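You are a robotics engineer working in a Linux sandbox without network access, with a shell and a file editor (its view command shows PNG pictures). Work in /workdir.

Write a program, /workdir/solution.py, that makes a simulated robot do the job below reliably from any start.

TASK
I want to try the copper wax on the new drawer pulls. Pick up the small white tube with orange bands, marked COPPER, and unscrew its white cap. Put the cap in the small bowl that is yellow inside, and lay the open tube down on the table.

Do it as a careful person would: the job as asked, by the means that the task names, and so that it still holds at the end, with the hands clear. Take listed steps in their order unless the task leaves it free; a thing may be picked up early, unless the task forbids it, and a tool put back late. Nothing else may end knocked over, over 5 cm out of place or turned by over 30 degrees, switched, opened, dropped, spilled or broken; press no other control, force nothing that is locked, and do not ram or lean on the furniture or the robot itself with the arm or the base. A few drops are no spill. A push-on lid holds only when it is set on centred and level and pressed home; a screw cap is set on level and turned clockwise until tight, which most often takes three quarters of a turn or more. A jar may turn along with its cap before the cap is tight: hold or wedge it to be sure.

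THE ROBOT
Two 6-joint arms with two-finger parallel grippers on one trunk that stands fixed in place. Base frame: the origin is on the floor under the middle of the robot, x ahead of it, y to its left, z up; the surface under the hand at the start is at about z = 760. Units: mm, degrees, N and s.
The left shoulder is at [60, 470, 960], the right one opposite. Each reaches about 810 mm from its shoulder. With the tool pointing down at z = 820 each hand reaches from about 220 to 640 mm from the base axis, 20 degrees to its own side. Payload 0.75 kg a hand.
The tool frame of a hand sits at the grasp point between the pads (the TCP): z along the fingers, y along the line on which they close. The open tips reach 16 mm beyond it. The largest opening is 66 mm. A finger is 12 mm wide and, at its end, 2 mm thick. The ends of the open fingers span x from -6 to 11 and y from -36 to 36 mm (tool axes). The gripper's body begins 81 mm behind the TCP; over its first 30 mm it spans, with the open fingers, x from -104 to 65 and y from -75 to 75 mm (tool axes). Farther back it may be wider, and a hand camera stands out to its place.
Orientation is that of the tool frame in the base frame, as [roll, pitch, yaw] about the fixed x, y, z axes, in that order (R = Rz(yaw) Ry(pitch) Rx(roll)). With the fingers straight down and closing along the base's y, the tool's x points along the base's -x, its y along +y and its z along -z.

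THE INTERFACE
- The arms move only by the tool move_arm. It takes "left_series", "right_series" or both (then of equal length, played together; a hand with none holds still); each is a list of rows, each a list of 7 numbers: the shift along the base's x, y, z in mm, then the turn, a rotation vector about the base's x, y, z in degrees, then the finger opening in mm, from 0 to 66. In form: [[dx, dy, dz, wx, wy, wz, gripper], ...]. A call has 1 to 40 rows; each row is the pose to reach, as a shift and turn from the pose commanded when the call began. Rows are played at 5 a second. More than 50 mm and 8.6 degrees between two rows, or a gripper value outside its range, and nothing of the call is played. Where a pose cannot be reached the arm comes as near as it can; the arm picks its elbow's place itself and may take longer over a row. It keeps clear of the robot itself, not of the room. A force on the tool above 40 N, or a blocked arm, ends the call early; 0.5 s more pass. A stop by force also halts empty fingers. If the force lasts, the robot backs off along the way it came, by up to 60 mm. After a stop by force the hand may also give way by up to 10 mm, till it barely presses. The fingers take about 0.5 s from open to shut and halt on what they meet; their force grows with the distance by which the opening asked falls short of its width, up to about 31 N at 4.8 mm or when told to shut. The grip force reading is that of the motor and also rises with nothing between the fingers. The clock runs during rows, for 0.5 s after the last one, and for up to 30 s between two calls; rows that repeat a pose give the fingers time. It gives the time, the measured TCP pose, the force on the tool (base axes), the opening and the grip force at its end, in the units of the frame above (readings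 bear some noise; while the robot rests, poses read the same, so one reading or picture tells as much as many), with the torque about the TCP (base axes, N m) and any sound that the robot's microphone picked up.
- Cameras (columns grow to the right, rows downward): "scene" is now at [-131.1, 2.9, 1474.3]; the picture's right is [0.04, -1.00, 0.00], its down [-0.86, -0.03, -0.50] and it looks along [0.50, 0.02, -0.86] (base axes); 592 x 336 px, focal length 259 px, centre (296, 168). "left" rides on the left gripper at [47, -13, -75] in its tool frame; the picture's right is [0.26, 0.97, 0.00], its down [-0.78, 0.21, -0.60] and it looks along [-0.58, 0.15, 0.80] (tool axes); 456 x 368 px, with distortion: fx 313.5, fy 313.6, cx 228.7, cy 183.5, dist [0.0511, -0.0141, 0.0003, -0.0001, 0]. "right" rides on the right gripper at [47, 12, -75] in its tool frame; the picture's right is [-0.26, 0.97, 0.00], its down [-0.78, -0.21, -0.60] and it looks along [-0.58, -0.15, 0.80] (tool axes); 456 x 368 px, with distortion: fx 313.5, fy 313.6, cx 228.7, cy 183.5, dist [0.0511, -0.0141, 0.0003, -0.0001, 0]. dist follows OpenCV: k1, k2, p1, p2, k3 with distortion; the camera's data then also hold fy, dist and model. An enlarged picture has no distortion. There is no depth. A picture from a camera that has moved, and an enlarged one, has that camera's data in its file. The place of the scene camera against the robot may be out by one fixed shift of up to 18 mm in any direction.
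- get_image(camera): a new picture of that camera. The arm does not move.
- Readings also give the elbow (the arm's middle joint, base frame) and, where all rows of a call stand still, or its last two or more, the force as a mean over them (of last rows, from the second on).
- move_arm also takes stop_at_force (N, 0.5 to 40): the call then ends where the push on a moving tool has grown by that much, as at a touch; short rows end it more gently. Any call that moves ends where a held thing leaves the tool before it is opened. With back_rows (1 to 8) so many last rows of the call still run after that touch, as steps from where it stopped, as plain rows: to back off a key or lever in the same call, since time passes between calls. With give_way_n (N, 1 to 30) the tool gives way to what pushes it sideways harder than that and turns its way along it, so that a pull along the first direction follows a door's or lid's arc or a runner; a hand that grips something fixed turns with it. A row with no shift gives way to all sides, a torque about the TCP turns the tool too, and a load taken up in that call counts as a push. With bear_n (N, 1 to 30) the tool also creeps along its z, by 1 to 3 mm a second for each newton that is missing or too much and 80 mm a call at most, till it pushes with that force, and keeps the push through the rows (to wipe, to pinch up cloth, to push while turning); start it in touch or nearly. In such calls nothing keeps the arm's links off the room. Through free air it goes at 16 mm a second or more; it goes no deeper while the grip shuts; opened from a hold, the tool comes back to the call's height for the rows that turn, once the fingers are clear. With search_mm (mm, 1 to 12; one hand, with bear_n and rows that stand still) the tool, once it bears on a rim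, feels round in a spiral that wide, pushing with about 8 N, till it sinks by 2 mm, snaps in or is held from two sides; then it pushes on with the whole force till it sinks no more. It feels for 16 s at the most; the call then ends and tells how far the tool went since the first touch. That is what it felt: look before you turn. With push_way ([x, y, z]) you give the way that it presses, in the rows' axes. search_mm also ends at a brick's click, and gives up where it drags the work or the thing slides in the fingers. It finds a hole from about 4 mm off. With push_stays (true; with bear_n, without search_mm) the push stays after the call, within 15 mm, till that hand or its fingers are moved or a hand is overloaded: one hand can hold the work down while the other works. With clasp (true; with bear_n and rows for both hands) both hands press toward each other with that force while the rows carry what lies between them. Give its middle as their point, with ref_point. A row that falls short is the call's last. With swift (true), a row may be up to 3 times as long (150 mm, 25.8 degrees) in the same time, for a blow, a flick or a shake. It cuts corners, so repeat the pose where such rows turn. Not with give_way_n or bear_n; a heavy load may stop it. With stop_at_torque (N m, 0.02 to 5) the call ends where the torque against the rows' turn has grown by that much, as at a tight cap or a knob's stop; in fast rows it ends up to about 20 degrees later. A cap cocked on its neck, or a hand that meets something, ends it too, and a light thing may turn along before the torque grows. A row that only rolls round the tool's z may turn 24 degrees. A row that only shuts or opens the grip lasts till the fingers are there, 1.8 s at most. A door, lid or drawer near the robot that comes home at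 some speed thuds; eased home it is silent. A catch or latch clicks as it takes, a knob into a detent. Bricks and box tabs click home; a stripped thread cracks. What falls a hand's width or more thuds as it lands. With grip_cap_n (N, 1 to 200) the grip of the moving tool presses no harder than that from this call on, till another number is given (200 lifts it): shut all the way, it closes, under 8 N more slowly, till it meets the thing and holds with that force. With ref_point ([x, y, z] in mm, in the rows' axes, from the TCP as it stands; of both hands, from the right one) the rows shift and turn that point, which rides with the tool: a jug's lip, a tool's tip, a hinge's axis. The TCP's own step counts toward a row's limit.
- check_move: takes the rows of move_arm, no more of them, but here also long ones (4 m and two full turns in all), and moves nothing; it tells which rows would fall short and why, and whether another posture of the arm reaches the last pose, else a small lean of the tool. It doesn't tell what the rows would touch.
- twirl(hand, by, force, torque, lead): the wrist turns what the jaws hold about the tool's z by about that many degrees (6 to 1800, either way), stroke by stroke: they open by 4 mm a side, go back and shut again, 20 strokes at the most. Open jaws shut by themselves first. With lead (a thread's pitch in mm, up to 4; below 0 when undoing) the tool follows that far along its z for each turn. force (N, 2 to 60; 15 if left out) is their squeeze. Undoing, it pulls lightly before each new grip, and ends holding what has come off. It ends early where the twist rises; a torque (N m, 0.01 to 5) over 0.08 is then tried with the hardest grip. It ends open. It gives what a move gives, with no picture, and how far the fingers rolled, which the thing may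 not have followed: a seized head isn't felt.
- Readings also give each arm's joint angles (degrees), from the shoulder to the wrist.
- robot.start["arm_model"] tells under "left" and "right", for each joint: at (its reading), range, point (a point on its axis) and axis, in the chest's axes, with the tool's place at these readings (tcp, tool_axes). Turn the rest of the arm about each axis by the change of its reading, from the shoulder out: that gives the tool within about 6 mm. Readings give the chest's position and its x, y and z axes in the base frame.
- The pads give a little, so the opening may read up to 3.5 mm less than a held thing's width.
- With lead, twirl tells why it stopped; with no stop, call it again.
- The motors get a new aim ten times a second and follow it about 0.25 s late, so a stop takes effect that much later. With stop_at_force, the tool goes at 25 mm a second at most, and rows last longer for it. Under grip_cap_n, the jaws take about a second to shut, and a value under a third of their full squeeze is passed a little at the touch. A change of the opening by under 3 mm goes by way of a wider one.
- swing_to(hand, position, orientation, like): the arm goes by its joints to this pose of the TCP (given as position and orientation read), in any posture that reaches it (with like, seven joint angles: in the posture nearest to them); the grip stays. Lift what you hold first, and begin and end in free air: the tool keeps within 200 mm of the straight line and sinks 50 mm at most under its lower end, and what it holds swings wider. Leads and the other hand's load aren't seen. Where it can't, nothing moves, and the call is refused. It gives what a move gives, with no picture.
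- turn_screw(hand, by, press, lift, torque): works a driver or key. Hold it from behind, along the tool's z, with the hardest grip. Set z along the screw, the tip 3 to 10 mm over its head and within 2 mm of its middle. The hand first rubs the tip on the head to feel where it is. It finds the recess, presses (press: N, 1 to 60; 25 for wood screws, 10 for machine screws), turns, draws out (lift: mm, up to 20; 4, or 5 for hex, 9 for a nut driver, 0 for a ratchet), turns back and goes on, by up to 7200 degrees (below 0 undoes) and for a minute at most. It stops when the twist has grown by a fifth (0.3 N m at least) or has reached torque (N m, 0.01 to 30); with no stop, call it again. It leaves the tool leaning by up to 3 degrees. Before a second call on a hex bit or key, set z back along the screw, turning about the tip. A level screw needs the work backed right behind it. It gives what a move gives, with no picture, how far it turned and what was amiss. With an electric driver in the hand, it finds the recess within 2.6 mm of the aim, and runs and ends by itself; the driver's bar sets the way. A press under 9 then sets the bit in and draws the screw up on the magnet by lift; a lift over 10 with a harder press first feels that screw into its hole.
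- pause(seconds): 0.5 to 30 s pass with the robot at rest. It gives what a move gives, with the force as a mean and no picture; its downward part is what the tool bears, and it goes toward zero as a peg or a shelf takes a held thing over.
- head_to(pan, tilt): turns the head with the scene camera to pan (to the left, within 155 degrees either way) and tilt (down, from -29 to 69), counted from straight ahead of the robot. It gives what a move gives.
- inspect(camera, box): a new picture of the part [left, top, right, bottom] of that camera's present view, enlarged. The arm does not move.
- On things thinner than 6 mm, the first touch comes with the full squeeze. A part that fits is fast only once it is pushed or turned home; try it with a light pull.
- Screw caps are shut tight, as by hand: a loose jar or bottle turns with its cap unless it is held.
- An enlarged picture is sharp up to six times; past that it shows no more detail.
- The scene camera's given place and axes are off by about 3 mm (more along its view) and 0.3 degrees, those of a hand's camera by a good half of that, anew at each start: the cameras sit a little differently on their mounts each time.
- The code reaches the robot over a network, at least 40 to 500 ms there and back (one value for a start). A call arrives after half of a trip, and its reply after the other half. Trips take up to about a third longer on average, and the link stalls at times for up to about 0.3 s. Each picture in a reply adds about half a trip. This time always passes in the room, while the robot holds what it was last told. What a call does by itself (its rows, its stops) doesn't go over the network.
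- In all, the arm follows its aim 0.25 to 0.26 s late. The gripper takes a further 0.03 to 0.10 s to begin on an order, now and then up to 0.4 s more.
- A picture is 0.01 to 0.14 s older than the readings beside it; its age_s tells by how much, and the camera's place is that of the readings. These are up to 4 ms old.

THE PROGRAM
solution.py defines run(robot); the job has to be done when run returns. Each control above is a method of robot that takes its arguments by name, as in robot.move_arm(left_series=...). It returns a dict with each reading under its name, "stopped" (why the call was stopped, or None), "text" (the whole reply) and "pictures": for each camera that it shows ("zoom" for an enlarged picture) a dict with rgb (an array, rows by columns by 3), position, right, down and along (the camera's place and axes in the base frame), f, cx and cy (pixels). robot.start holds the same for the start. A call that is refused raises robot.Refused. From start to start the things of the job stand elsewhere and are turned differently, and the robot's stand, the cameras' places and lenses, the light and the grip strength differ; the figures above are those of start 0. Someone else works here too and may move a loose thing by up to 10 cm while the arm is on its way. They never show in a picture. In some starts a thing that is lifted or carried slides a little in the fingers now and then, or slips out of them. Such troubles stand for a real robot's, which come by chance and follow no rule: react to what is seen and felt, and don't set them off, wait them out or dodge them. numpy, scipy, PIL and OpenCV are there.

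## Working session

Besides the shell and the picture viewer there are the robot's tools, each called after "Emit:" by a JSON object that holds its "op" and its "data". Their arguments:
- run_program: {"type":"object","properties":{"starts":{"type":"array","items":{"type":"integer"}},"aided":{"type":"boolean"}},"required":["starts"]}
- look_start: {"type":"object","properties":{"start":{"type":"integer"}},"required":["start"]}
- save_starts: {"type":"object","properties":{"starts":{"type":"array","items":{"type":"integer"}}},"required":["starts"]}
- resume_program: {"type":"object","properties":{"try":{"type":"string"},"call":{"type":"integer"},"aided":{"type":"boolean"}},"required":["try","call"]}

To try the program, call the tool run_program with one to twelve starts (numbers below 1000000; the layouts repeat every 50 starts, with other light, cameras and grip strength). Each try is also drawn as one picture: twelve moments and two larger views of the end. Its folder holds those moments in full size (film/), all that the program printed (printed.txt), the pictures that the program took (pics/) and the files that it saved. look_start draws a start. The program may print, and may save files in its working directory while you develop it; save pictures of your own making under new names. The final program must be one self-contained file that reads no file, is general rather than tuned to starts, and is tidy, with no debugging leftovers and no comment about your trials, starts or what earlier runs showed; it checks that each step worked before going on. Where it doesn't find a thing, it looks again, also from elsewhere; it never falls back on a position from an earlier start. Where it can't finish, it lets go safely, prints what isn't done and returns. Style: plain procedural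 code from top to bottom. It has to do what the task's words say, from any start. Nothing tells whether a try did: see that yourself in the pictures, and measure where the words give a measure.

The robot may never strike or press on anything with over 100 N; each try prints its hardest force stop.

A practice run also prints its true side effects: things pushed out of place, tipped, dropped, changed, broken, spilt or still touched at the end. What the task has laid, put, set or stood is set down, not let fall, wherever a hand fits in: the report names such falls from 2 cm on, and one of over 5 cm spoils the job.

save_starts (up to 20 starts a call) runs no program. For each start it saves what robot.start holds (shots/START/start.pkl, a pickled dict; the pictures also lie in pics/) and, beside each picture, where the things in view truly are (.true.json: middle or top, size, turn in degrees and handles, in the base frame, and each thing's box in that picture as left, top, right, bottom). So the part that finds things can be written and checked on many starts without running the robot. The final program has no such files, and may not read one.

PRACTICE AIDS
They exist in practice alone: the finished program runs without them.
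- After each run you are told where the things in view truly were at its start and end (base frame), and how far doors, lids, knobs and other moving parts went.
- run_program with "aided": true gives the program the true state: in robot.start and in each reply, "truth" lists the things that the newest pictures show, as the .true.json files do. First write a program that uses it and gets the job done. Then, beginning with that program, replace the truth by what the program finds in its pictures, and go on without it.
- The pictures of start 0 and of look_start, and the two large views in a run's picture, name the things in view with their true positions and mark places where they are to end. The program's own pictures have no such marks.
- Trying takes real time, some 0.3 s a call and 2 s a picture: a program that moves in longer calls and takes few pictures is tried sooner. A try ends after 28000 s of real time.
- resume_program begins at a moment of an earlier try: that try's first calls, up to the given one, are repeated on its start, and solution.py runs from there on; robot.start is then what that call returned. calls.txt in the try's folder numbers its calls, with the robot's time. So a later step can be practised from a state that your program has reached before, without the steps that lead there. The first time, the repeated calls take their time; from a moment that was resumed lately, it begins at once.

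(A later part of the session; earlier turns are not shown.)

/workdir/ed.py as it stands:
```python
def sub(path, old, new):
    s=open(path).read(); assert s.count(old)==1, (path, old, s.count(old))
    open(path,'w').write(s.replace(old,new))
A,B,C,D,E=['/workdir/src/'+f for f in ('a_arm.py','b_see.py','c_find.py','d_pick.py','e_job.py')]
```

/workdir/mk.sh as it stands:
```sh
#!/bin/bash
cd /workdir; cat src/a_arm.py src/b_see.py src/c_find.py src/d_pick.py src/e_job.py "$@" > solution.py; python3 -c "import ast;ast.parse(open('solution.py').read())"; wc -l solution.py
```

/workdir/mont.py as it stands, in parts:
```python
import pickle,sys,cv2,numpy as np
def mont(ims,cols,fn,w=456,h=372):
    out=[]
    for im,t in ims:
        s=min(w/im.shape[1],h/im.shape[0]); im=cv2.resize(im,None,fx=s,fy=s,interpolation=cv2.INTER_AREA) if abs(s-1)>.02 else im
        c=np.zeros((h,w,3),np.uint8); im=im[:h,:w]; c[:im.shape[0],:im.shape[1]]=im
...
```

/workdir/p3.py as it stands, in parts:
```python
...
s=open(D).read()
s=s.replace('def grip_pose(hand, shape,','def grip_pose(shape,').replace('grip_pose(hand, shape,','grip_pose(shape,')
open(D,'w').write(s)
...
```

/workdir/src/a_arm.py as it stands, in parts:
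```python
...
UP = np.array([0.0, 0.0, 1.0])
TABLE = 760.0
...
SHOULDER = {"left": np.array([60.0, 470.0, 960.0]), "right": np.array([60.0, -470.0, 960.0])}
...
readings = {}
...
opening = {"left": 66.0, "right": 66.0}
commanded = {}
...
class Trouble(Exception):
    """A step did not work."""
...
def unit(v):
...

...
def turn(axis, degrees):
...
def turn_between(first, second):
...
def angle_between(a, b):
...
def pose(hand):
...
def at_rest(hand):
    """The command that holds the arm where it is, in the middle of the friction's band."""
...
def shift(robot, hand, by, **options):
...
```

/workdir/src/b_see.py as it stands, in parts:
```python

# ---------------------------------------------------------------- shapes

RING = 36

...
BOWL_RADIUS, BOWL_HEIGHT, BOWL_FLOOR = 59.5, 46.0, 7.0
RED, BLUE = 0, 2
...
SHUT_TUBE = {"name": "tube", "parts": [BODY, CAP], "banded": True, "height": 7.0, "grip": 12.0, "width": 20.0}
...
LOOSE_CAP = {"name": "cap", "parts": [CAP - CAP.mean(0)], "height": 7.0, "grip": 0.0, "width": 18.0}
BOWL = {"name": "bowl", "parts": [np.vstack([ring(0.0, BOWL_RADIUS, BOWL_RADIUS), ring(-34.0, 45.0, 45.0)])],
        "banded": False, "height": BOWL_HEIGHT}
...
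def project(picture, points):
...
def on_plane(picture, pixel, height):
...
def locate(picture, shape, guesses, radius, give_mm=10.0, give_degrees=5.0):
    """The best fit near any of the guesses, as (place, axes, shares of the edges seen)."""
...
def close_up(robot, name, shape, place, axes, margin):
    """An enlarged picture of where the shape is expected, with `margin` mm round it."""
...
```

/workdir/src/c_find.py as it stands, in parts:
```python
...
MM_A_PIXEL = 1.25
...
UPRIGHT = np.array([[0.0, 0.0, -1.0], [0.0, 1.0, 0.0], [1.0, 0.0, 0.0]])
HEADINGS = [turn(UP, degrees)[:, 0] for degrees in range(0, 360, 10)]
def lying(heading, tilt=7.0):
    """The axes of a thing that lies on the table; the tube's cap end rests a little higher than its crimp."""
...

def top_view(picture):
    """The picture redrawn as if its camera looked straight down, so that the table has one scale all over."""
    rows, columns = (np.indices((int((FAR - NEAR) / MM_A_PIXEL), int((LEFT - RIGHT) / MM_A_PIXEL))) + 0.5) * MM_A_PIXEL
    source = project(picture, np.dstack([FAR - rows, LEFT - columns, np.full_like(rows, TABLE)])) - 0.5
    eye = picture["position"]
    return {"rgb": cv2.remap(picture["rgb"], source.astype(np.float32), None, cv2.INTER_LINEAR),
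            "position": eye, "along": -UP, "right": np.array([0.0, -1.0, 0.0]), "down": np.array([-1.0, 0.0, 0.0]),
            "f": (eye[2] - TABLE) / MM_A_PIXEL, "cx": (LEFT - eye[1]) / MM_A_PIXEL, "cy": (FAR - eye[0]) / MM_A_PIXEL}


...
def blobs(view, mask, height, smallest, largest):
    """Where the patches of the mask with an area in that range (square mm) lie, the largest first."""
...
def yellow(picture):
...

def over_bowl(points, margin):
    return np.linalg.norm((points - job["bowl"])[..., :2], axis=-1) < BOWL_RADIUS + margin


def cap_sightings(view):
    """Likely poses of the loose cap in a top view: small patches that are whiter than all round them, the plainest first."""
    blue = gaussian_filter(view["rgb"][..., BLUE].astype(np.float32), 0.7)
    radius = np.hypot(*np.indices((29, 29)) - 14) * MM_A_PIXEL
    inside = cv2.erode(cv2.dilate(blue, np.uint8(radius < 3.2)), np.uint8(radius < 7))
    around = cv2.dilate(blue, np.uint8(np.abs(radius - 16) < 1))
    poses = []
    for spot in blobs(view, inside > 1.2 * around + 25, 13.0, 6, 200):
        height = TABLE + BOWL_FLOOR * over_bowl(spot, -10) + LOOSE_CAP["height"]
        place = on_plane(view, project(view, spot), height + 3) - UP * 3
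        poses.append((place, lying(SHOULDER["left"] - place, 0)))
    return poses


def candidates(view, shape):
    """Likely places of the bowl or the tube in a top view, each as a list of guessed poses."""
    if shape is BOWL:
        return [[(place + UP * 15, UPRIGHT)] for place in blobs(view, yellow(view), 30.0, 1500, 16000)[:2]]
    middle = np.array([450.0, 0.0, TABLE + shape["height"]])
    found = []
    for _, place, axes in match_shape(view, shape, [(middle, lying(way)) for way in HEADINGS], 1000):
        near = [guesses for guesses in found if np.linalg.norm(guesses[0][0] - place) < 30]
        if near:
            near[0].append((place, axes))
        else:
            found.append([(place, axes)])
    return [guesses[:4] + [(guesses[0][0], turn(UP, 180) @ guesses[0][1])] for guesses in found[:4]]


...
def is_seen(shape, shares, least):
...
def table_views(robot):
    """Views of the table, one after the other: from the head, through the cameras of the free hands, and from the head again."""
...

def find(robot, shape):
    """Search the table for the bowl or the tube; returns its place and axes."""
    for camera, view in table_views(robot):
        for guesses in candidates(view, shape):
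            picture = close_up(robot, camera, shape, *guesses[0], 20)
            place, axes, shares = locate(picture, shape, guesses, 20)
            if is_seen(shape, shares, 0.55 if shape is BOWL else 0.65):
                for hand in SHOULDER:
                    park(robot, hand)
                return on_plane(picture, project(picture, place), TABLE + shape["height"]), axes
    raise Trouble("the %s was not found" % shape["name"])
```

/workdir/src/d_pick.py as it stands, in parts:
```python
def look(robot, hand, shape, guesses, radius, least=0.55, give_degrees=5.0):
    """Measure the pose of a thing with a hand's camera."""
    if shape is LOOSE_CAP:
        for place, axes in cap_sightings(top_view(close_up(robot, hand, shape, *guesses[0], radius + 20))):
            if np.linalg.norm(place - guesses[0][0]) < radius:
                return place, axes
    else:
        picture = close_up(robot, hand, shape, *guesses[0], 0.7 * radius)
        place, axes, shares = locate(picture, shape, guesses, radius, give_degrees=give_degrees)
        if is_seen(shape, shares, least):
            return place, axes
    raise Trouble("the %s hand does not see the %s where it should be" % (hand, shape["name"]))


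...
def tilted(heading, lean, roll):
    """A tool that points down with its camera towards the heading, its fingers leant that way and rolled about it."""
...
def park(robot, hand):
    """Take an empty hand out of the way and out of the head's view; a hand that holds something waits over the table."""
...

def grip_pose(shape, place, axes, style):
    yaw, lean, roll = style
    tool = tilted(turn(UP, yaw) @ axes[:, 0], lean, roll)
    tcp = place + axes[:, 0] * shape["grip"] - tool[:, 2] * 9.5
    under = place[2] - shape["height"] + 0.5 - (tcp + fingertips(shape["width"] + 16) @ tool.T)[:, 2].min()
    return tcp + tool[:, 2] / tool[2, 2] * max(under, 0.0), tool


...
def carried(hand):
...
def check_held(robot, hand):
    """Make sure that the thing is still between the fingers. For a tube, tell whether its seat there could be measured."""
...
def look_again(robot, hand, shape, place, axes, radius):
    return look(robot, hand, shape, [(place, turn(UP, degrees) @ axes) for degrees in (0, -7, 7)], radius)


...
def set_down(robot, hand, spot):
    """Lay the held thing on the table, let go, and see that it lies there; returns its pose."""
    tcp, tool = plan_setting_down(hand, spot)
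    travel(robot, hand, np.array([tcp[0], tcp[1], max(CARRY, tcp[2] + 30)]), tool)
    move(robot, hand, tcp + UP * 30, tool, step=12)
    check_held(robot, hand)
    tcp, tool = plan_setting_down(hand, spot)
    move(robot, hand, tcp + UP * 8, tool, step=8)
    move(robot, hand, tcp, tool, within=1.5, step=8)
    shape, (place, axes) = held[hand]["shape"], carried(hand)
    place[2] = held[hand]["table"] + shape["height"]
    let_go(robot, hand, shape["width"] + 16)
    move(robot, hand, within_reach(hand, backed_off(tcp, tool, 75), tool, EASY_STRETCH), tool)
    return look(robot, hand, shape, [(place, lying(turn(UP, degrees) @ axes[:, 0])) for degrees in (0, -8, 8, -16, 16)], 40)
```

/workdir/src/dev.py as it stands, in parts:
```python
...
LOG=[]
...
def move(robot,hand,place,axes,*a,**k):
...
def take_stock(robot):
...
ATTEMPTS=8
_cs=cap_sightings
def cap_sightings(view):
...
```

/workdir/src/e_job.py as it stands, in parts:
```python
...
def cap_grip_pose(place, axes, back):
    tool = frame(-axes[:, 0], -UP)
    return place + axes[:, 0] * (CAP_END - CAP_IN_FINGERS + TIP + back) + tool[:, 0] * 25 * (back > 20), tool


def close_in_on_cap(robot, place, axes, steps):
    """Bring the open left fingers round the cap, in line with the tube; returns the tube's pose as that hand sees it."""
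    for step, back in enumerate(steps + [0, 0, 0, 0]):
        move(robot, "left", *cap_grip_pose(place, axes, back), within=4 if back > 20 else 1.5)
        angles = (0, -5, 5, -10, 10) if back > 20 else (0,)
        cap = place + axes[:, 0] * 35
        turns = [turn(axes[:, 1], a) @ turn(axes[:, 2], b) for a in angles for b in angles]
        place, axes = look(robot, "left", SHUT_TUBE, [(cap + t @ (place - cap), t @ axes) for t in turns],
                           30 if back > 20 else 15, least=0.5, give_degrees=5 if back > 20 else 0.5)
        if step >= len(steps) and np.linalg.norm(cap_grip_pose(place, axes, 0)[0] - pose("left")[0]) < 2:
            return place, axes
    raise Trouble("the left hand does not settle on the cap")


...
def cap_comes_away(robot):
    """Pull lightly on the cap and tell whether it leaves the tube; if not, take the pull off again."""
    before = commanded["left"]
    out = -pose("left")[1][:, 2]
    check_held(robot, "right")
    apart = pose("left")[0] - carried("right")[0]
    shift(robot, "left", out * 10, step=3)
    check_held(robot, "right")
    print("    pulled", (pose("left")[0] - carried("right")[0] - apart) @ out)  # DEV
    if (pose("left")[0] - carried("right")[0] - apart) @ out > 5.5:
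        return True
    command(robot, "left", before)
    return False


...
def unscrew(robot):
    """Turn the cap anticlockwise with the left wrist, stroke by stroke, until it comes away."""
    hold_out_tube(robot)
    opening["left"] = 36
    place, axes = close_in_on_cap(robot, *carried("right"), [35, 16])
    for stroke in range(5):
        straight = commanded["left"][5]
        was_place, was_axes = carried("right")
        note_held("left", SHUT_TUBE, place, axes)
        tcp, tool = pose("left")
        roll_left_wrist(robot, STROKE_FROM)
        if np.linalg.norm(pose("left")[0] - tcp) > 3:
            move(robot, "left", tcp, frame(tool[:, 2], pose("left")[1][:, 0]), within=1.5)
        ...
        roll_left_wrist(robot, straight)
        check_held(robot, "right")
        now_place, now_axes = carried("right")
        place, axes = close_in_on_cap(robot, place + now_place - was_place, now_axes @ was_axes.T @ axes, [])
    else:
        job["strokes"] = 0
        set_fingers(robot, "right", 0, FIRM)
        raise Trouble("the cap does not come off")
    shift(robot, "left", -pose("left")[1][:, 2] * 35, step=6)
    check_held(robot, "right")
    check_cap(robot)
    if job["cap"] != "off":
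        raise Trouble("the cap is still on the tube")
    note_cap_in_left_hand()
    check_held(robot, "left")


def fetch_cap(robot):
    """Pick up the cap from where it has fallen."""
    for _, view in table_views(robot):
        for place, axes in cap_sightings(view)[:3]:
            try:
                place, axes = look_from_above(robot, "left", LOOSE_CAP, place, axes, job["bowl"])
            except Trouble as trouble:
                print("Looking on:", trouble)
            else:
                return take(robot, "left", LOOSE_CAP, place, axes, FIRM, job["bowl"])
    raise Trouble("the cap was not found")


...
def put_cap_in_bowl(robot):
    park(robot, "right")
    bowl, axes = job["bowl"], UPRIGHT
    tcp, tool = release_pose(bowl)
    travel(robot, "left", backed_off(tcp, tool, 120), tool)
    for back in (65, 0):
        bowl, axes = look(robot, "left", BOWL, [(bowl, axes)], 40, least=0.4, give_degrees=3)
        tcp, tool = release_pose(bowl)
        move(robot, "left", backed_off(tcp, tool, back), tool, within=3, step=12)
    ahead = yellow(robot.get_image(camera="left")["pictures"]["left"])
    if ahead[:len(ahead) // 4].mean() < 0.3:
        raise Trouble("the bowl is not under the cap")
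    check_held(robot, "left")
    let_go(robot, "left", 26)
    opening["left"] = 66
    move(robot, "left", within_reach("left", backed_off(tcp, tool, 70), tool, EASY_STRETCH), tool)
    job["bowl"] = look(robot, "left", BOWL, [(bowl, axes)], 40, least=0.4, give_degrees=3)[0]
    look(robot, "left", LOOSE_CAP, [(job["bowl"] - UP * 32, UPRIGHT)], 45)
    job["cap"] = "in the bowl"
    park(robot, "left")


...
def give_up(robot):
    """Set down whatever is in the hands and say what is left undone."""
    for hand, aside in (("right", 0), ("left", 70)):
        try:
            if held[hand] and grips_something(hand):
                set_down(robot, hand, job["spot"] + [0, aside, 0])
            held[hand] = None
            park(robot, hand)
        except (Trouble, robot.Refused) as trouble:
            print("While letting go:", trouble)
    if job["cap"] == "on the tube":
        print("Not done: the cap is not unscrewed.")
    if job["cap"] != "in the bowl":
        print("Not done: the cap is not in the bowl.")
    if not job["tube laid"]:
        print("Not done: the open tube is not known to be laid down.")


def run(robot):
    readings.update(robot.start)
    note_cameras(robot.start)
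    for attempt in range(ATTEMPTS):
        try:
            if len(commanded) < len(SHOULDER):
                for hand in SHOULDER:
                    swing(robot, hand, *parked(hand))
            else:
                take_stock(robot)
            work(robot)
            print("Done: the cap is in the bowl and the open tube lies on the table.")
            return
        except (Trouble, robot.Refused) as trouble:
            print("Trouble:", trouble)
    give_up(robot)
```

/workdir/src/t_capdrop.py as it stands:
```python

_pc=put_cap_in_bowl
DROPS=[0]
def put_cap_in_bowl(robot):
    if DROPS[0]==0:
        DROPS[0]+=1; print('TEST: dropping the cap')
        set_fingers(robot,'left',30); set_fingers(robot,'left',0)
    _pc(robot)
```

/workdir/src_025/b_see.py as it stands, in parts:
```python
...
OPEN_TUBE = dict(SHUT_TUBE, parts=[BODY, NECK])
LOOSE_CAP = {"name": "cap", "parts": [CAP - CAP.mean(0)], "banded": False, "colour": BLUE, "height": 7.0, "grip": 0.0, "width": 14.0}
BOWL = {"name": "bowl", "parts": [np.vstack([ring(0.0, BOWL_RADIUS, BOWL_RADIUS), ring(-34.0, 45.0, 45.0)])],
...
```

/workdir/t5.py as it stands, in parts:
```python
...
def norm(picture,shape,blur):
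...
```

View /workdir/pics/m.png

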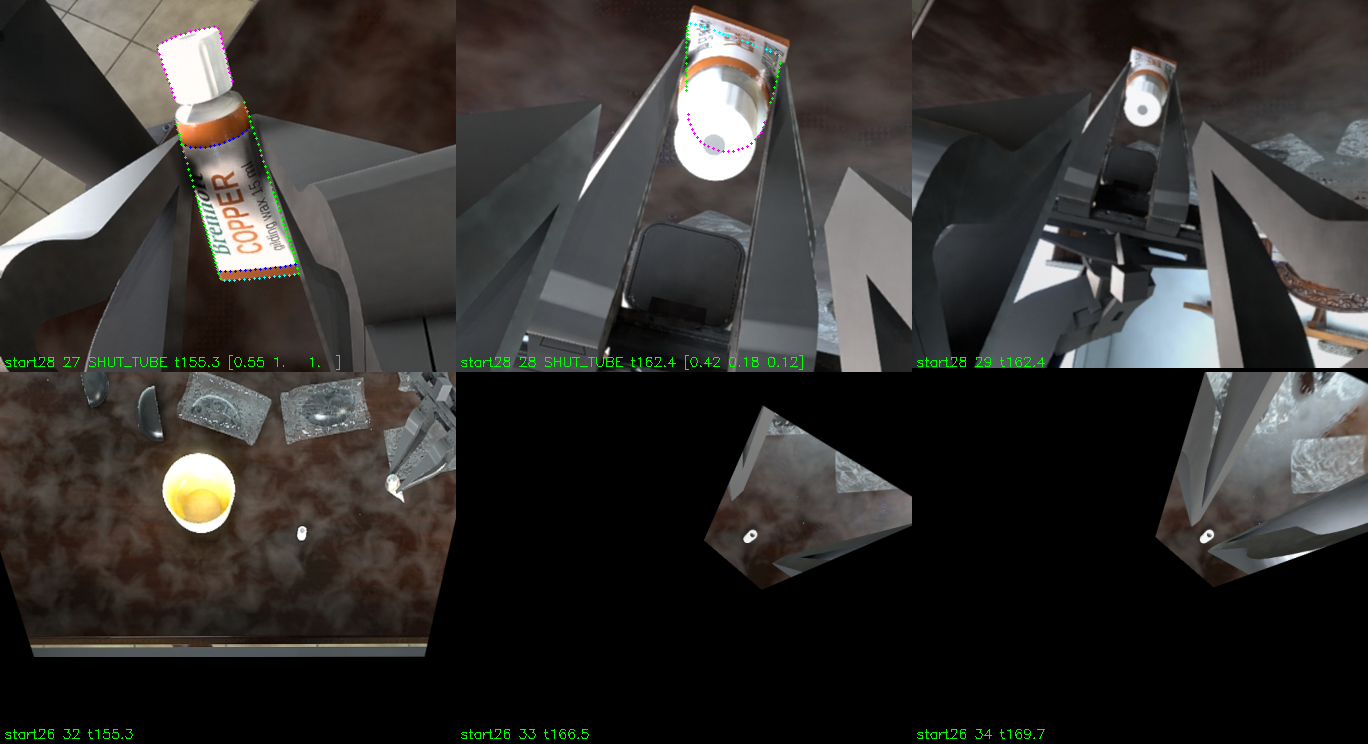

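```bash
cd /workdir; cat > t9.py <<'EOF'
import glob,pickle,sys,time
for f in 'a_arm b_see c_find'.split(): exec(open(f'src/{f}.py').read())
np.set_printoptions(precision=1,suppress=True,linewidth=200)
for d in sorted(glob.glob('runs/027_start*'))+sorted(glob.glob('runs/025_start*'))+sorted(glob.glob('runs/024_start*')):
    L=pickle.load(open(d+'/log.pkl','rb')); n=0
    for i,e in enumerate(L):
        if e.get('guesses') and len(e['guesses'])==25 and e['radius']==30:
            n+=1
            if n>3: break
            place,axes=e['guesses'][0]; cap=place+axes[:,0]*35
            A=(0,-6,6,-12,12,-18,18)
            g=[(cap+t@(place-cap),t@axes) for t in [turn(axes[:,1],a)@turn(axes[:,2],b) for a in A for b in A]]
            t0=time.time(); p,R,q=locate(e['pic'],SHUT_TUBE,g,30)
            view=unit(e['pic']['position']-cap)
            print(d[5:],i,'old',np.round(np.array(e['out'][2])*100),'new',np.round(np.array(q)*100),'turn',axes.T@turn_between(axes,R),'dcap',p+R[:,0]*35-cap,'view %.0f->%.0f'%(angle_between(view,axes[:,0]),angle_between(unit(e['pic']['position']-p-R[:,0]*35),R[:,0])),'%.1fs'%(time.time()-t0))
EOF
python3 t9.py
```

```text
027_start13 18 old [54. 57. 98.] new [56. 57. 98.] turn [ 5.6 -1.4 -7.7] dcap [19.3 18.5  2.6] view 30->40 2.8s
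027_start26 10 old [62. 71. 98.] new [61. 72. 98.] turn [-1.4 -2.7  5.6] dcap [-11.3  -4.9 -12.1] view 30->27 2.9s
027_start28 28 old [42. 18. 12.] new [36. 95.  0.] turn [0.4 8.2 6.9] dcap [ -3.5   9.7 -18.2] view 30->13 2.8s
027_start28 35 old [45. 21. 12.] new [65. 14.  5.] turn [3.2 5.  5.3] dcap [ -9.3  18.3 -21.1] view 30->13 2.9s
027_start28 42 old [42. 19.  9.] new [62. 19.  0.] turn [10.6  7.2  5.2] dcap [ -8.   18.2 -22.3] view 30->11 2.7s
027_start31 18 old [ 55. 100.  73.] new [ 56. 100.  73.] turn [-3.1  2.4  1.4] dcap [-7.6 -4.  -5. ] view 31->26 2.9s
025_start12 18 old [80. 96. 95.] new [ 45.  75. 100.] turn [-8.  15.5  4.8] dcap [10.9  4.8 -6.8] view 30->13 2.7s
025_start15 21 old [ 73. 100.  93.] new [ 50. 100.  18.] turn [-10.7   3.2   2.8] dcap [ -7.3   7.5 -19.1] view 31->18 2.9s
025_start18 28 old [ 69. 100. 100.] new [ 67. 100. 100.] turn [ 0.9 -2.7  2.1] dcap [ 0.9 -6.5  5.3] view 30->34 2.6s
025_start18 37 old [ 71. 100. 100.] new [ 68. 100.  99.] turn [ 1.2 -2.9  1.9] dcap [ 0.9 -6.9  4.6] view 31->35 2.9s
025_start21 18 old [51. 93. 98.] new [51. 93. 98.] turn [-5.9 -2.6  1.1] dcap [ 0.1 -4.5 -2.5] view 30->32 2.8s
025_start24 18 old [ 73. 100.  99.] new [ 69. 100.  99.] turn [ 1.9 -1.6 -0.3] dcap [ 7.1  0.8 11.3] view 30->36 2.5s
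025_start25 18 old [ 81.  92. 100.] new [ 81.  96. 100.] turn [-5.7 -3.3  2.4] dcap [ -1.9 -11.4   4.1] view 30->35 2.6s
025_start26 10 old [43. 81. 96.] new [45. 79. 98.] turn [-1.6 -1.9  5.9] dcap [-10.3  -5.1 -11.4] view 30->27 2.8s
025_start27 10 old [ 47. 100. 100.] new [ 47. 100.  99.] turn [-6.8 -0.6  1.7] dcap [ -3.5 -18.7   9.3] view 30->36 2.9s
025_start28 51 old [ 56. 100.  10.] new [73.  0.  0.] turn [ 3.5 17.8 10.9] dcap [ -4.   12.5 -19.6] view 30->1 2.7s
025_start28 58 old [ 73. 100.  78.] new [57. 42.  4.] turn [5.6 0.6 6.2] dcap [ -5.2  12.8 -17.2] view 30->19 3.0s
025_start29 19 old [76. 96. 99.] new [ 42. 100.  23.] turn [-6.6 11.1  5.6] dcap [ 9.9  4.6 -0.4] view 30->19 3.2s
025_start30 18 old [63. 96. 99.] new [59. 95. 96.] turn [-4.9 -2.   6.2] dcap [-10.9  -9.3  -1. ] view 30->30 2.9s
025_start31 33 old [ 78. 100.  88.] new [ 76. 100.  85.] turn [-3.1  2.7  1.6] dcap [-8.9 -2.3 -4.4] view 30->25 3.0s
024_start13 18 old [ 70.  57. 100.] new [ 70.  56. 100.] turn [ 6.5 -5.4 -6. ] dcap [17.8 19.7  0.5] view 30->39 3.0s
024_start14 10 old [73. 89. 80.] new [70. 91. 95.] turn [-4.8 -2.8  0.3] dcap [-3.8  2.  -3.1] view 30->31 2.8s
024_start16 10 old [ 97. 100.  94.] new [ 97. 100.  93.] turn [-2.6 -1.5 -1.6] dcap [  0.3 -12.6   5.8] view 30->36 3.0s
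024_start17 10 old [ 56. 100.  72.] new [ 57. 100.  76.] turn [ 1.   1.9 -0.9] dcap [-4.6 -1.9 -6. ] view 30->26 3.1s
024_start19 19 old [59. 98. 84.] new [ 42. 100.  41.] turn [ 7.1 11.1  2.5] dcap [-9.5 -3.3 -7.8] view 31->18 3.0s
024_start20 18 old [69. 96. 79.] new [70. 98. 79.] turn [-0.7 -1.4  2.1] dcap [ -0.6   6.5 -10.2] view 30->27 2.8s
024_start22 18 old [67. 94. 99.] new [67. 96. 99.] turn [-2.4 -0.8  1.3] dcap [ 4.5 -5.9  0.6] view 30->32 3.0s
024_start23 10 old [ 66.  89. 100.] new [54. 96. 43.] turn [-10.2   3.1  -3.2] dcap [10.   9.7  4.5] view 31->33 2.9s
```

```bash
cd /workdir; cat > t10.py <<'EOF'
import glob,pickle,sys,time
for f in 'a_arm b_see c_find'.split(): exec(open(f'src/{f}.py').read())
from mont import mont
items=[]
for d,lim in (('runs/027_start26',4),('runs/027_start31',12),('runs/027_start13',14)):
    L=pickle.load(open(d+'/log.pkl','rb')); n=0
    for i,e in enumerate(L):
        if 'spots' in e and n<lim:
            n+=1
            im=e['pic']['rgb'].copy()
            for s in e['spots']:
                u=project(e['pic'],s+[0,0,3]); cv2.circle(im,(int(u[0]),int(u[1])),16,(0,255,0),1)
            ys,xs=np.nonzero(im.max(2)>0)
            im=im[ys.min():ys.max()+1,xs.min():xs.max()+1]
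            items.append((im,f'{d[-2:]} {i} t{e["t"]}'))
mont(items,6,'pics/m.png',w=340,h=260)
EOF
python3 t10.py; grep -vE "BOWL|free_spot|plan_grip|see .*SHUT" runs/027_start31/trace.txt | awk '/t=9[0-9] left/{f=1} f' | cut -c1-150 | head -36
```

```text
t=94 left [381.  -2. 913.] err [-1.3  1.1  1. ] [ 0.1 -0.1 -0. ] F [5.4, -9.0, 0.6] open 36.3 0.0 calls 2
t=99 left [391. -32. 907.] err [ 0.7  0.3 -0.4] [ 0.1 -0.1  0. ] F [1.1, -1.5, 0.9] open 36.3 0.0 calls 3
t=102 left [396. -38. 894.] err [-0.1  0.7 -0.2] [ 0.  0. -0.] F [-1.7, 1.5, 0.2] open 36.3 0.1 calls 2
t=104 left [397. -39. 894.] err [ 0.5 -0.5  0.2] [0. 0. 0.] F [-1.0, 0.5, -0.2] open 36.3 0.0 calls 2
    set_fingers ('left', 0, 200.0, 13.1, 32.5)
    set_fingers ('right', 0, 6.0, 20.2, 8.4)
    check_held True right [-9.3  0.9  5.1] [99.8 -0.1  6.4] [  1.1 -98.3 -18.4]
t=124 left [392. -38. 904.] err [ 0.4 -0.6 -6.3] [0.5 0.2 0.1] F [13.5, -20.6, -6.7] open 13.3 32.6 calls 1
    check_held True right [-9.   0.8  5.3] [99.7  0.   7.6] [  1.4 -98.4 -17.9]
    pulled -0.4119945814337738
    cap_comes_away False
    set_fingers ('left', 30, None, 30.2, 0.1)
    check_held True right [-7.7  1.   4.2] [99.9  1.   3.3] [  1.7 -98.  -19.7]
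t=136 left [399. -39. 898.] err [0.4 0.4 0.6] [0.2 0.4 0. ] F [-2.0, 2.3, -0.8] open 30.2 0.1 calls 3
t=140 left [398. -37. 895.] err [ 0.3 -0.6 -0.5] [-0.  -0.  -0.1] F [-3.7, 7.1, -2.7] open 30.2 0.0 calls 3
    set_fingers ('left', 0, 200.0, 13.9, 32.8)
    set_fingers ('right', 0, 6.0, 19.3, 4.1)
    check_held True right [-10.6   0.5   4.4] [99.1  4.2 12.4] [  9.2 -89.5 -43.7]
t=160 left [393. -35. 904.] err [-0.9  0.6 -5.4] [ 0.4  0.3 -0.1] F [11.2, -17.8, -4.0] open 13.8 33.0 calls 1
    check_held True right [-10.5   0.4   3.5] [97.9  3.7 19.8] [ 12.2 -89.3 -43.3]
    pulled 5.149171856720067
    cap_comes_away False
   !! None ['heard: thud']
    set_fingers ('left', 30, None, 30.4, 0.1)
    check_held True right [-10.3   0.5   3.7] [98.   3.5 19.7] [ 11.9 -89.5 -43. ]
t=173 left [395. -34. 889.] err [ 1. -1.  1.] [-0.1 -0.3 -0.1] F [2.4, -1.6, -2.7] open 30.4 0.1 calls 3
t=176 left [395. -34. 893.] err [ 0.4 -1.6 -0.6] [-0.2  0.  -0. ] F [1.6, -4.5, -0.2] open 30.4 0.0 calls 2
t=178 left [397. -34. 893.] err [ 0.3 -0.6 -0.3] [-0.3 -0.3 -0.2] F [2.5, -4.1, -1.5] open 30.4 0.0 calls 2
    set_fingers ('left', 0, 200.0, 5.9, 32.9)
Trouble: the left hand has missed the cap
   STOCK t 184.9 on the tube {'left': 'tube', 'right': 'tube'}
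    check_held True right [-10.7   0.5   3.2] [97.   4.2 24. ] [ 14.3 -89.4 -42.4]
    set_fingers ('left', 36, None, 35.7, 0.0)
t=192 left [383. -14. 918.] err [ 0.2  0.4 -1.5] [0.3 0.1 0.2] F [11.1, -15.3, -5.4] open 35.7 0.1 calls 1
t=200 left [ 300.  400. 1000.] err [ 0.9 -0.8 -0.8] [-0.2 -0.4 -0.1] F [12.5, -4.2, 0.3] open 35.7 0.0 calls 2
t=204 right [ 421. -190.  870.] err [ 0.5  0.5 -2.5] [-0.4  0.3  0.2] F [17.5, 6.9, -8.1] open 19.2 4.4 calls 1
```

View /workdir/pics/m.png

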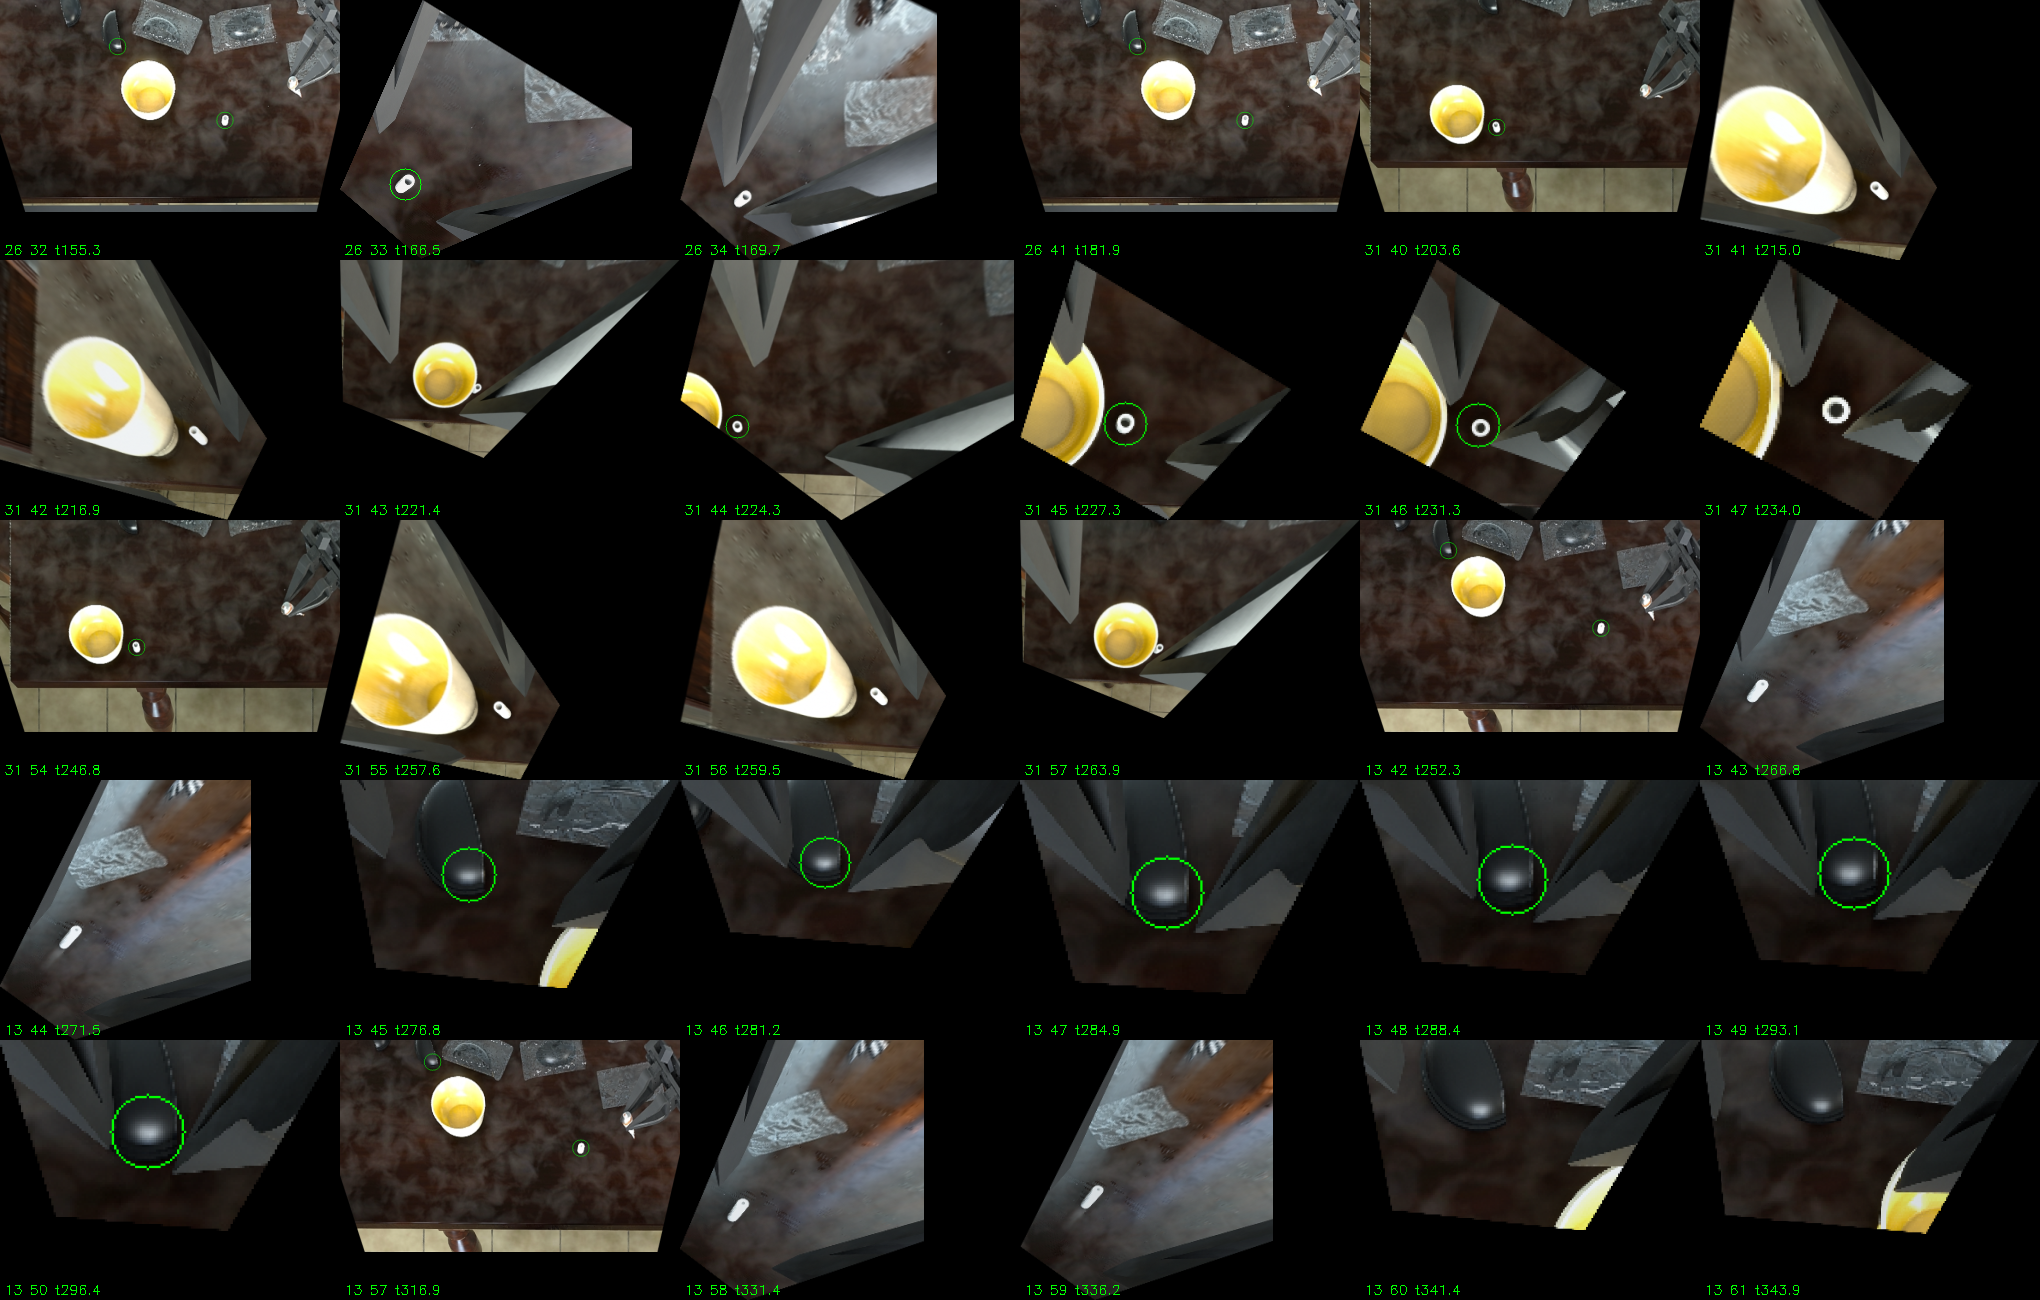

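```bash
cd /workdir; cp src_025/b_see.py src/b_see.py; cat > p4.py <<'EOF'
from ed import *
s=open(B).read().rstrip('\n')+'\n'; open(B,'w').write(s)
sub(B,'"grip": 0.0, "width": 14.0}','"grip": 0.0, "width": 17.0}')
s=open(C).read()
i=s.index('def over_bowl'); j=s.index('    middle = np.array([450.0')
s=s[:i]+'''def over_bowl(points, margin):
    return np.linalg.norm((points - job["bowl"])[..., :2], axis=-1) < BOWL_RADIUS + margin


def shows_cap_in_bowl(view):
    """Whether a top view has a small patch on the bowl's floor that is whiter than all round it."""
    blue = gaussian_filter(view["rgb"][..., BLUE].astype(np.float32), 0.7)
    radius = np.hypot(*np.indices((29, 29)) - 14) * MM_A_PIXEL
    inside = cv2.erode(cv2.dilate(blue, np.uint8(radius < 6)), np.uint8(radius < 9.5))
    around = cv2.dilate(blue, np.uint8(np.abs(radius - 16) < 1))
    return any(over_bowl(spot, -22) for spot in blobs(view, inside > 1.2 * around + 25, BOWL_FLOOR + 10, 6, 200))


def candidates(view, shape):
    """Likely places of the shape in a top view, each as a list of guessed poses."""
    if shape is BOWL:
        return [[(place + UP * 15, UPRIGHT)] for place in blobs(view, yellow(view), 30.0, 1500, 16000)[:2]]
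    if shape is LOOSE_CAP:
        white = view["rgb"][..., BLUE] > 0.7 * np.percentile(view["rgb"][..., BLUE], 99.98)
        return [resting_poses(shape, place, None) for place in blobs(view, white, shape["height"], 70, 520)[:8]]
'''+s[j:]
s=s.replace('''def top_view(''','''def resting_poses(shape, place, axes):
    """The ways in which a thing may have come to rest: a tube much as its axes tell, the cap standing or lying any way."""
    if shape is LOOSE_CAP:
        return [(place, UPRIGHT)] + [(place, lying(way, 0)) for way in HEADINGS[:18:2]]
    return [(place, turn(UP, degrees) @ axes) for degrees in (0, -7, 7, -14, 14)]


def top_view(''',1)
i=s.index('def find(robot')
s=s[:i]+'''def sightings(robot, shape, camera, view):
    """The place and axes of each candidate in the view that passes for the shape in an enlarged picture."""
    for guesses in candidates(view, shape):
        picture = close_up(robot, camera, shape, *guesses[0], 20)
        place, axes, shares = locate(picture, shape, guesses, 20)
        if is_seen(shape, shares, {"bowl": 0.55, "tube": 0.65, "cap": 0.75}[shape["name"]]):
            yield on_plane(picture, project(picture, place), TABLE + shape["height"]), axes


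def find(robot, shape):
    """Search the table for the bowl or the tube; returns its place and axes."""
    for camera, view in table_views(robot):
        for place, axes in sightings(robot, shape, camera, view):
            for hand in SHOULDER:
                park(robot, hand)
            return place, axes
    raise Trouble("the %s was not found" % shape["name"])
'''
open(C,'w').write(s)

s=open(D).read()
i=s.index('    if shape is LOOSE_CAP:\n        for place, axes in cap_s'); j=s.index('\n\n# ------')
s=s[:i]+'''    picture = close_up(robot, hand, shape, *guesses[0], 0.7 * radius)
    place, axes, shares = locate(picture, shape, guesses, radius, give_degrees=give_degrees)
    if not is_seen(shape, shares, least):
        raise Trouble("the %s hand does not see the %s where it should be" % (hand, shape["name"]))
    return place, axes
'''+s[j:]
s=s.replace('def grip_pose(shape,','def grip_pose(hand, shape,').replace('grip_pose(shape,','grip_pose(hand, shape,')
open(D,'w').write(s)
sub(D,'''    tool = tilted(turn(UP, yaw) @ axes[:, 0], lean, roll)
''','''    tool = tilted(turn(UP, yaw) @ (SHOULDER[hand] - place if shape is LOOSE_CAP else axes[:, 0]), lean, roll)
''')
sub(D,'''    return look(robot, hand, shape, [(place, turn(UP, degrees) @ axes) for degrees in (0, -7, 7)], radius)''',
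'''    return look(robot, hand, shape, resting_poses(shape, place, axes), radius, 0.7 if shape is LOOSE_CAP else 0.55)''')
sub(D,'''    return look(robot, hand, shape, [(place, lying(turn(UP, degrees) @ axes[:, 0])) for degrees in (0, -8, 8, -16, 16)], 40)''',
'''    return look_again(robot, hand, shape, place, lying(axes[:, 0]), 40)''')

sub(E,'''    """Pick up the cap from where it has fallen."""
    for _, view in table_views(robot):
        for place, axes in cap_sightings(view)[:3]:
            try:
''','''    """Pick up the cap from where it has fallen, unless it is in the bowl already."""
    for camera, view in table_views(robot):
        if shows_cap_in_bowl(view):
            job["cap"] = "in the bowl"
            return park(robot, "left")
        for place, axes in list(sightings(robot, LOOSE_CAP, camera, view)):
            try:
''')
sub(E,'''    look(robot, "left", LOOSE_CAP, [(job["bowl"] - UP * 32, UPRIGHT)], 45)
''','''    if not shows_cap_in_bowl(top_view(close_up(robot, "left", BOWL, job["bowl"], UPRIGHT, 0))):
        raise Trouble("the cap is not seen in the bowl")
''')
# first look from the side
sub(E,'''+ tool[:, 0] * 25 * (back > 20), tool''','''+ tool[:, 0] * 75 * (back > 20), tool''')
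sub(E,'''        move(robot, "left", *cap_grip_pose(place, axes, back), within=4 if back > 20 else 1.5)
''','''        opening["left"] = 66 if back > 20 else 36
        move(robot, "left", *cap_grip_pose(place, axes, back), within=4 if back > 20 else 1.5)
''')
sub(E,'''    opening["left"] = 36
    place, axes = close_in''','''    place, axes = close_in''')
sub(E,'''30 if back > 20 else 15, least''','''35 if back > 20 else 15, least''')
sub(E,'''    shift(robot, "left", out * 10, step=3)
    check_held(robot, "right")
    print("    pulled", (pose("left")[0] - carried("right")[0] - apart) @ out)  # DEV
    if (pose("left")[0] - carried("right")[0] - apart) @ out > 5.5:
        return True
''','''    for least in (2, 5):
        shift(robot, "left", out * 10, step=3)
        check_held(robot, "right")
        gap = (pose("left")[0] - carried("right")[0] - apart) @ out
        print("    pulled", gap)  # DEV
        if gap < least:
            break
    else:
        return True
''')
sub(E,'''    shift(robot, "left", -pose("left")[1][:, 2] * 35, step=6)''','''    shift(robot, "left", -pose("left")[1][:, 2] * 25, step=6)''')
sub(E,'''    for hand, aside in (("right", 0), ("left", 70)):
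        try:
''','''    for hand, aside in (("right", 0), ("left", 70)):
        try:
            take_stock(robot)
''')
s=open('/workdir/src/dev.py').read()
s=s[:s.index('_cs=cap_sightings')]+'''_cs=shows_cap_in_bowl
def shows_cap_in_bowl(view):
    out=_cs(view); LOG.append(dict(pic=view,shape=None,spots=[],t=readings.get('t'))); print('  inbowl',len(LOG)-1,out); return out
'''
open('/workdir/src/dev.py','w').write(s)
EOF
python3 p4.py
cat > t8.py <<'EOF'
import glob,pickle,sys
for f in 'a_arm b_see c_find'.split(): exec(open(f'src/{f}.py').read())
job={}
r=[]
for d in sorted(glob.glob('runs/025_start*'))+sorted(glob.glob('runs/024_start*')):
    L=pickle.load(open(d+'/log.pkl','rb'))
    for i,e in enumerate(L):
        if e['shape']=='LOOSE_CAP':
            job['bowl']=L[i-1]['out'][0]
            r.append((int(shows_cap_in_bowl(top_view(L[i-1]['pic']))),int(shows_cap_in_bowl(top_view(L[i-3]['pic']))) if L[i-3]['shape']=='BOWL' else None)); break
print(r)
EOF
python3 t8.py; ./mk.sh src/dev.py src/t_capdrop.py; sed -n '/^def give_up/,/^def run/p' src/e_job.py
```

```text
[(1, 0), (1, 0), (1, 0), (1, 0), (1, 0), (1, 0), (1, 0), (1, 0), (1, 0), (1, 0), (1, 0), (1, 0), (1, 0), (1, 0), (1, 0), (1, 0), (1, 0), (1, 0), (1, 0), (1, 0)]
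1132 solution.py
def give_up(robot):
    """Set down whatever is in the hands and say what is left undone."""
    for hand, aside in (("right", 0), ("left", 70)):
        try:
            take_stock(robot)
            if held[hand] and grips_something(hand):
                set_down(robot, hand, job["spot"] + [0, aside, 0])
            held[hand] = None
            park(robot, hand)
        except (Trouble, robot.Refused) as trouble:
            print("While letting go:", trouble)
    if job["cap"] == "on the tube":
        print("Not done: the cap is not unscrewed.")
    if job["cap"] != "in the bowl":
        print("Not done: the cap is not in the bowl.")
    if not job["tube laid"]:
        print("Not done: the open tube is not known to be laid down.")


def run(robot):
```

```bash
cd /workdir; python3 - <<'EOF'
from ed import *
sub(E,'''    for attempt in range(ATTEMPTS):
        try:
            if len(commanded) < len(SHOULDER):
''','''    commanded.update({hand: at_rest(hand) for hand in SHOULDER})
    for attempt in range(ATTEMPTS):
        try:
            if attempt == 0:
''')
EOF
./mk.sh src/dev.py src/t_capdrop.py
```

```text
1133 solution.py
```

Emit:
{"op": "run_program", "data": {"starts": [26,28,31,13]}}

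```text
start 26: the program ran to its end; ended at 234 s after 150 calls; force stops 0; side effects: none; picture: runs/028_start26/film.png
truly, at the start (base frame, mm): copper wax tube middle [412.0, -23.0, 767.0], turned -135.0 degrees; small bowl middle [453.0, 121.0, 783.0], turned 178.0 degrees; tube cap middle [385.0, 3.0, 772.0], turned -135.0 degrees; pull sleeve middle [627.0, 82.0, 770.0]; wrapped cup pull middle [630.0, 93.0, 772.0], turned -110.0 degrees; cup pull middle [619.0, 218.0, 771.0], turned 10.0 degrees; pull sleeve middle [620.0, -93.0, 770.0]; wrapped cup pull middle [622.0, -104.0, 772.0], turned 100.0 degrees; empty sleeve middle [560.0, -278.0, 761.0]
truly, at the end (base frame, mm): copper wax tube middle [421.0, -64.0, 767.0], turned -138.0 degrees; small bowl middle [453.0, 121.0, 783.0], turned 178.0 degrees; empty sleeve middle [560.0, -278.0, 761.0]; tube cap middle [452.0, 126.0, 774.0], turned -10.0 degrees; cross screwdriver middle [600.0, -600.0, 775.0], turned -80.0 degrees; cup pull middle [619.0, 218.0, 771.0], turned 10.0 degrees
TEST: dropping the cap x1
Trouble: the cap is not in the left hand x1
Done: the cap is in the bowl and the open tube lies on the table. x1

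start 28: the program ran to its end; ended at 312 s after 188 calls; force stops 0; side effects: none; picture: runs/028_start28/film.png
truly, at the start (base frame, mm): copper wax tube middle [512.0, -73.0, 767.0], turned -135.0 degrees; small bowl middle [494.0, 218.0, 783.0], turned 155.0 degrees; empty sleeve middle [660.0, -328.0, 761.0]; pull sleeve middle [719.0, -143.0, 770.0]; wrapped cup pull middle [722.0, -154.0, 772.0], turned 100.0 degrees; pull sleeve middle [727.0, 32.0, 770.0]; wrapped cup pull middle [730.0, 43.0, 772.0], turned -110.0 degrees; cup pull middle [720.0, 168.0, 771.0], turned 10.0 degrees
truly, at the end (base frame, mm): copper wax tube middle [425.0, -58.0, 767.0], turned -142.0 degrees; small bowl middle [445.0, 142.0, 783.0], turned 153.0 degrees; tube cap middle [438.0, 139.0, 774.0], turned -2.0 degrees; empty sleeve middle [660.0, -328.0, 761.0]
TEST: dropping the cap x1
Trouble: the left hand does not see the bowl where it should be x1
Done: the cap is in the bowl and the open tube lies on the table. x1

start 31: the program ran to its end; ended at 281 s after 181 calls; force stops 0; side effects: none; picture: runs/028_start31/film.png
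truly, at the start (base frame, mm): copper wax tube middle [512.0, -73.0, 767.0], turned -135.0 degrees; small bowl middle [411.0, 221.0, 783.0], turned 66.0 degrees; cup pull middle [720.0, 168.0, 771.0], turned 10.0 degrees; wrapped cup pull middle [730.0, 43.0, 772.0], turned -110.0 degrees; pull sleeve middle [727.0, 32.0, 770.0]
truly, at the end (base frame, mm): copper wax tube middle [424.0, -60.0, 767.0], turned -148.0 degrees; small bowl middle [411.0, 221.0, 783.0], turned 66.0 degrees; tube cap middle [416.0, 225.0, 774.0], turned -119.0 degrees; empty sleeve middle [660.0, -328.0, 761.0]
TEST: dropping the cap x1
Trouble: the cap is not in the left hand x1
Done: the cap is in the bowl and the open tube lies on the table. x1

start 13: the program ran to its end; ended at 575 s after 316 calls; force stops 0; side effects: none; picture: runs/028_start13/film.png
truly, at the start (base frame, mm): copper wax tube middle [462.0, 27.0, 767.0], turned -135.0 degrees; small bowl middle [522.0, 168.0, 783.0], turned -82.0 degrees; tube cap middle [435.0, 53.0, 772.0], turned -135.0 degrees; empty sleeve middle [610.0, -228.0, 761.0]; pull sleeve middle [670.0, -43.0, 770.0]; wrapped cup pull middle [672.0, -54.0, 772.0], turned 100.0 degrees
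truly, at the end (base frame, mm): copper wax tube middle [426.0, -65.0, 767.0], turned -157.0 degrees; small bowl middle [468.0, 221.0, 783.0], turned -74.0 degrees; empty sleeve middle [610.0, -228.0, 761.0]; cross screwdriver middle [650.0, -550.0, 775.0], turned -80.0 degrees
Trouble: the left hand does not see the tube where it should be x7
TEST: dropping the cap x1
Trouble: the left hand does not see the bowl where it should be x1
Not done: the cap is not in the bowl. x1
Not done: the open tube is not known to be laid down. x1
```

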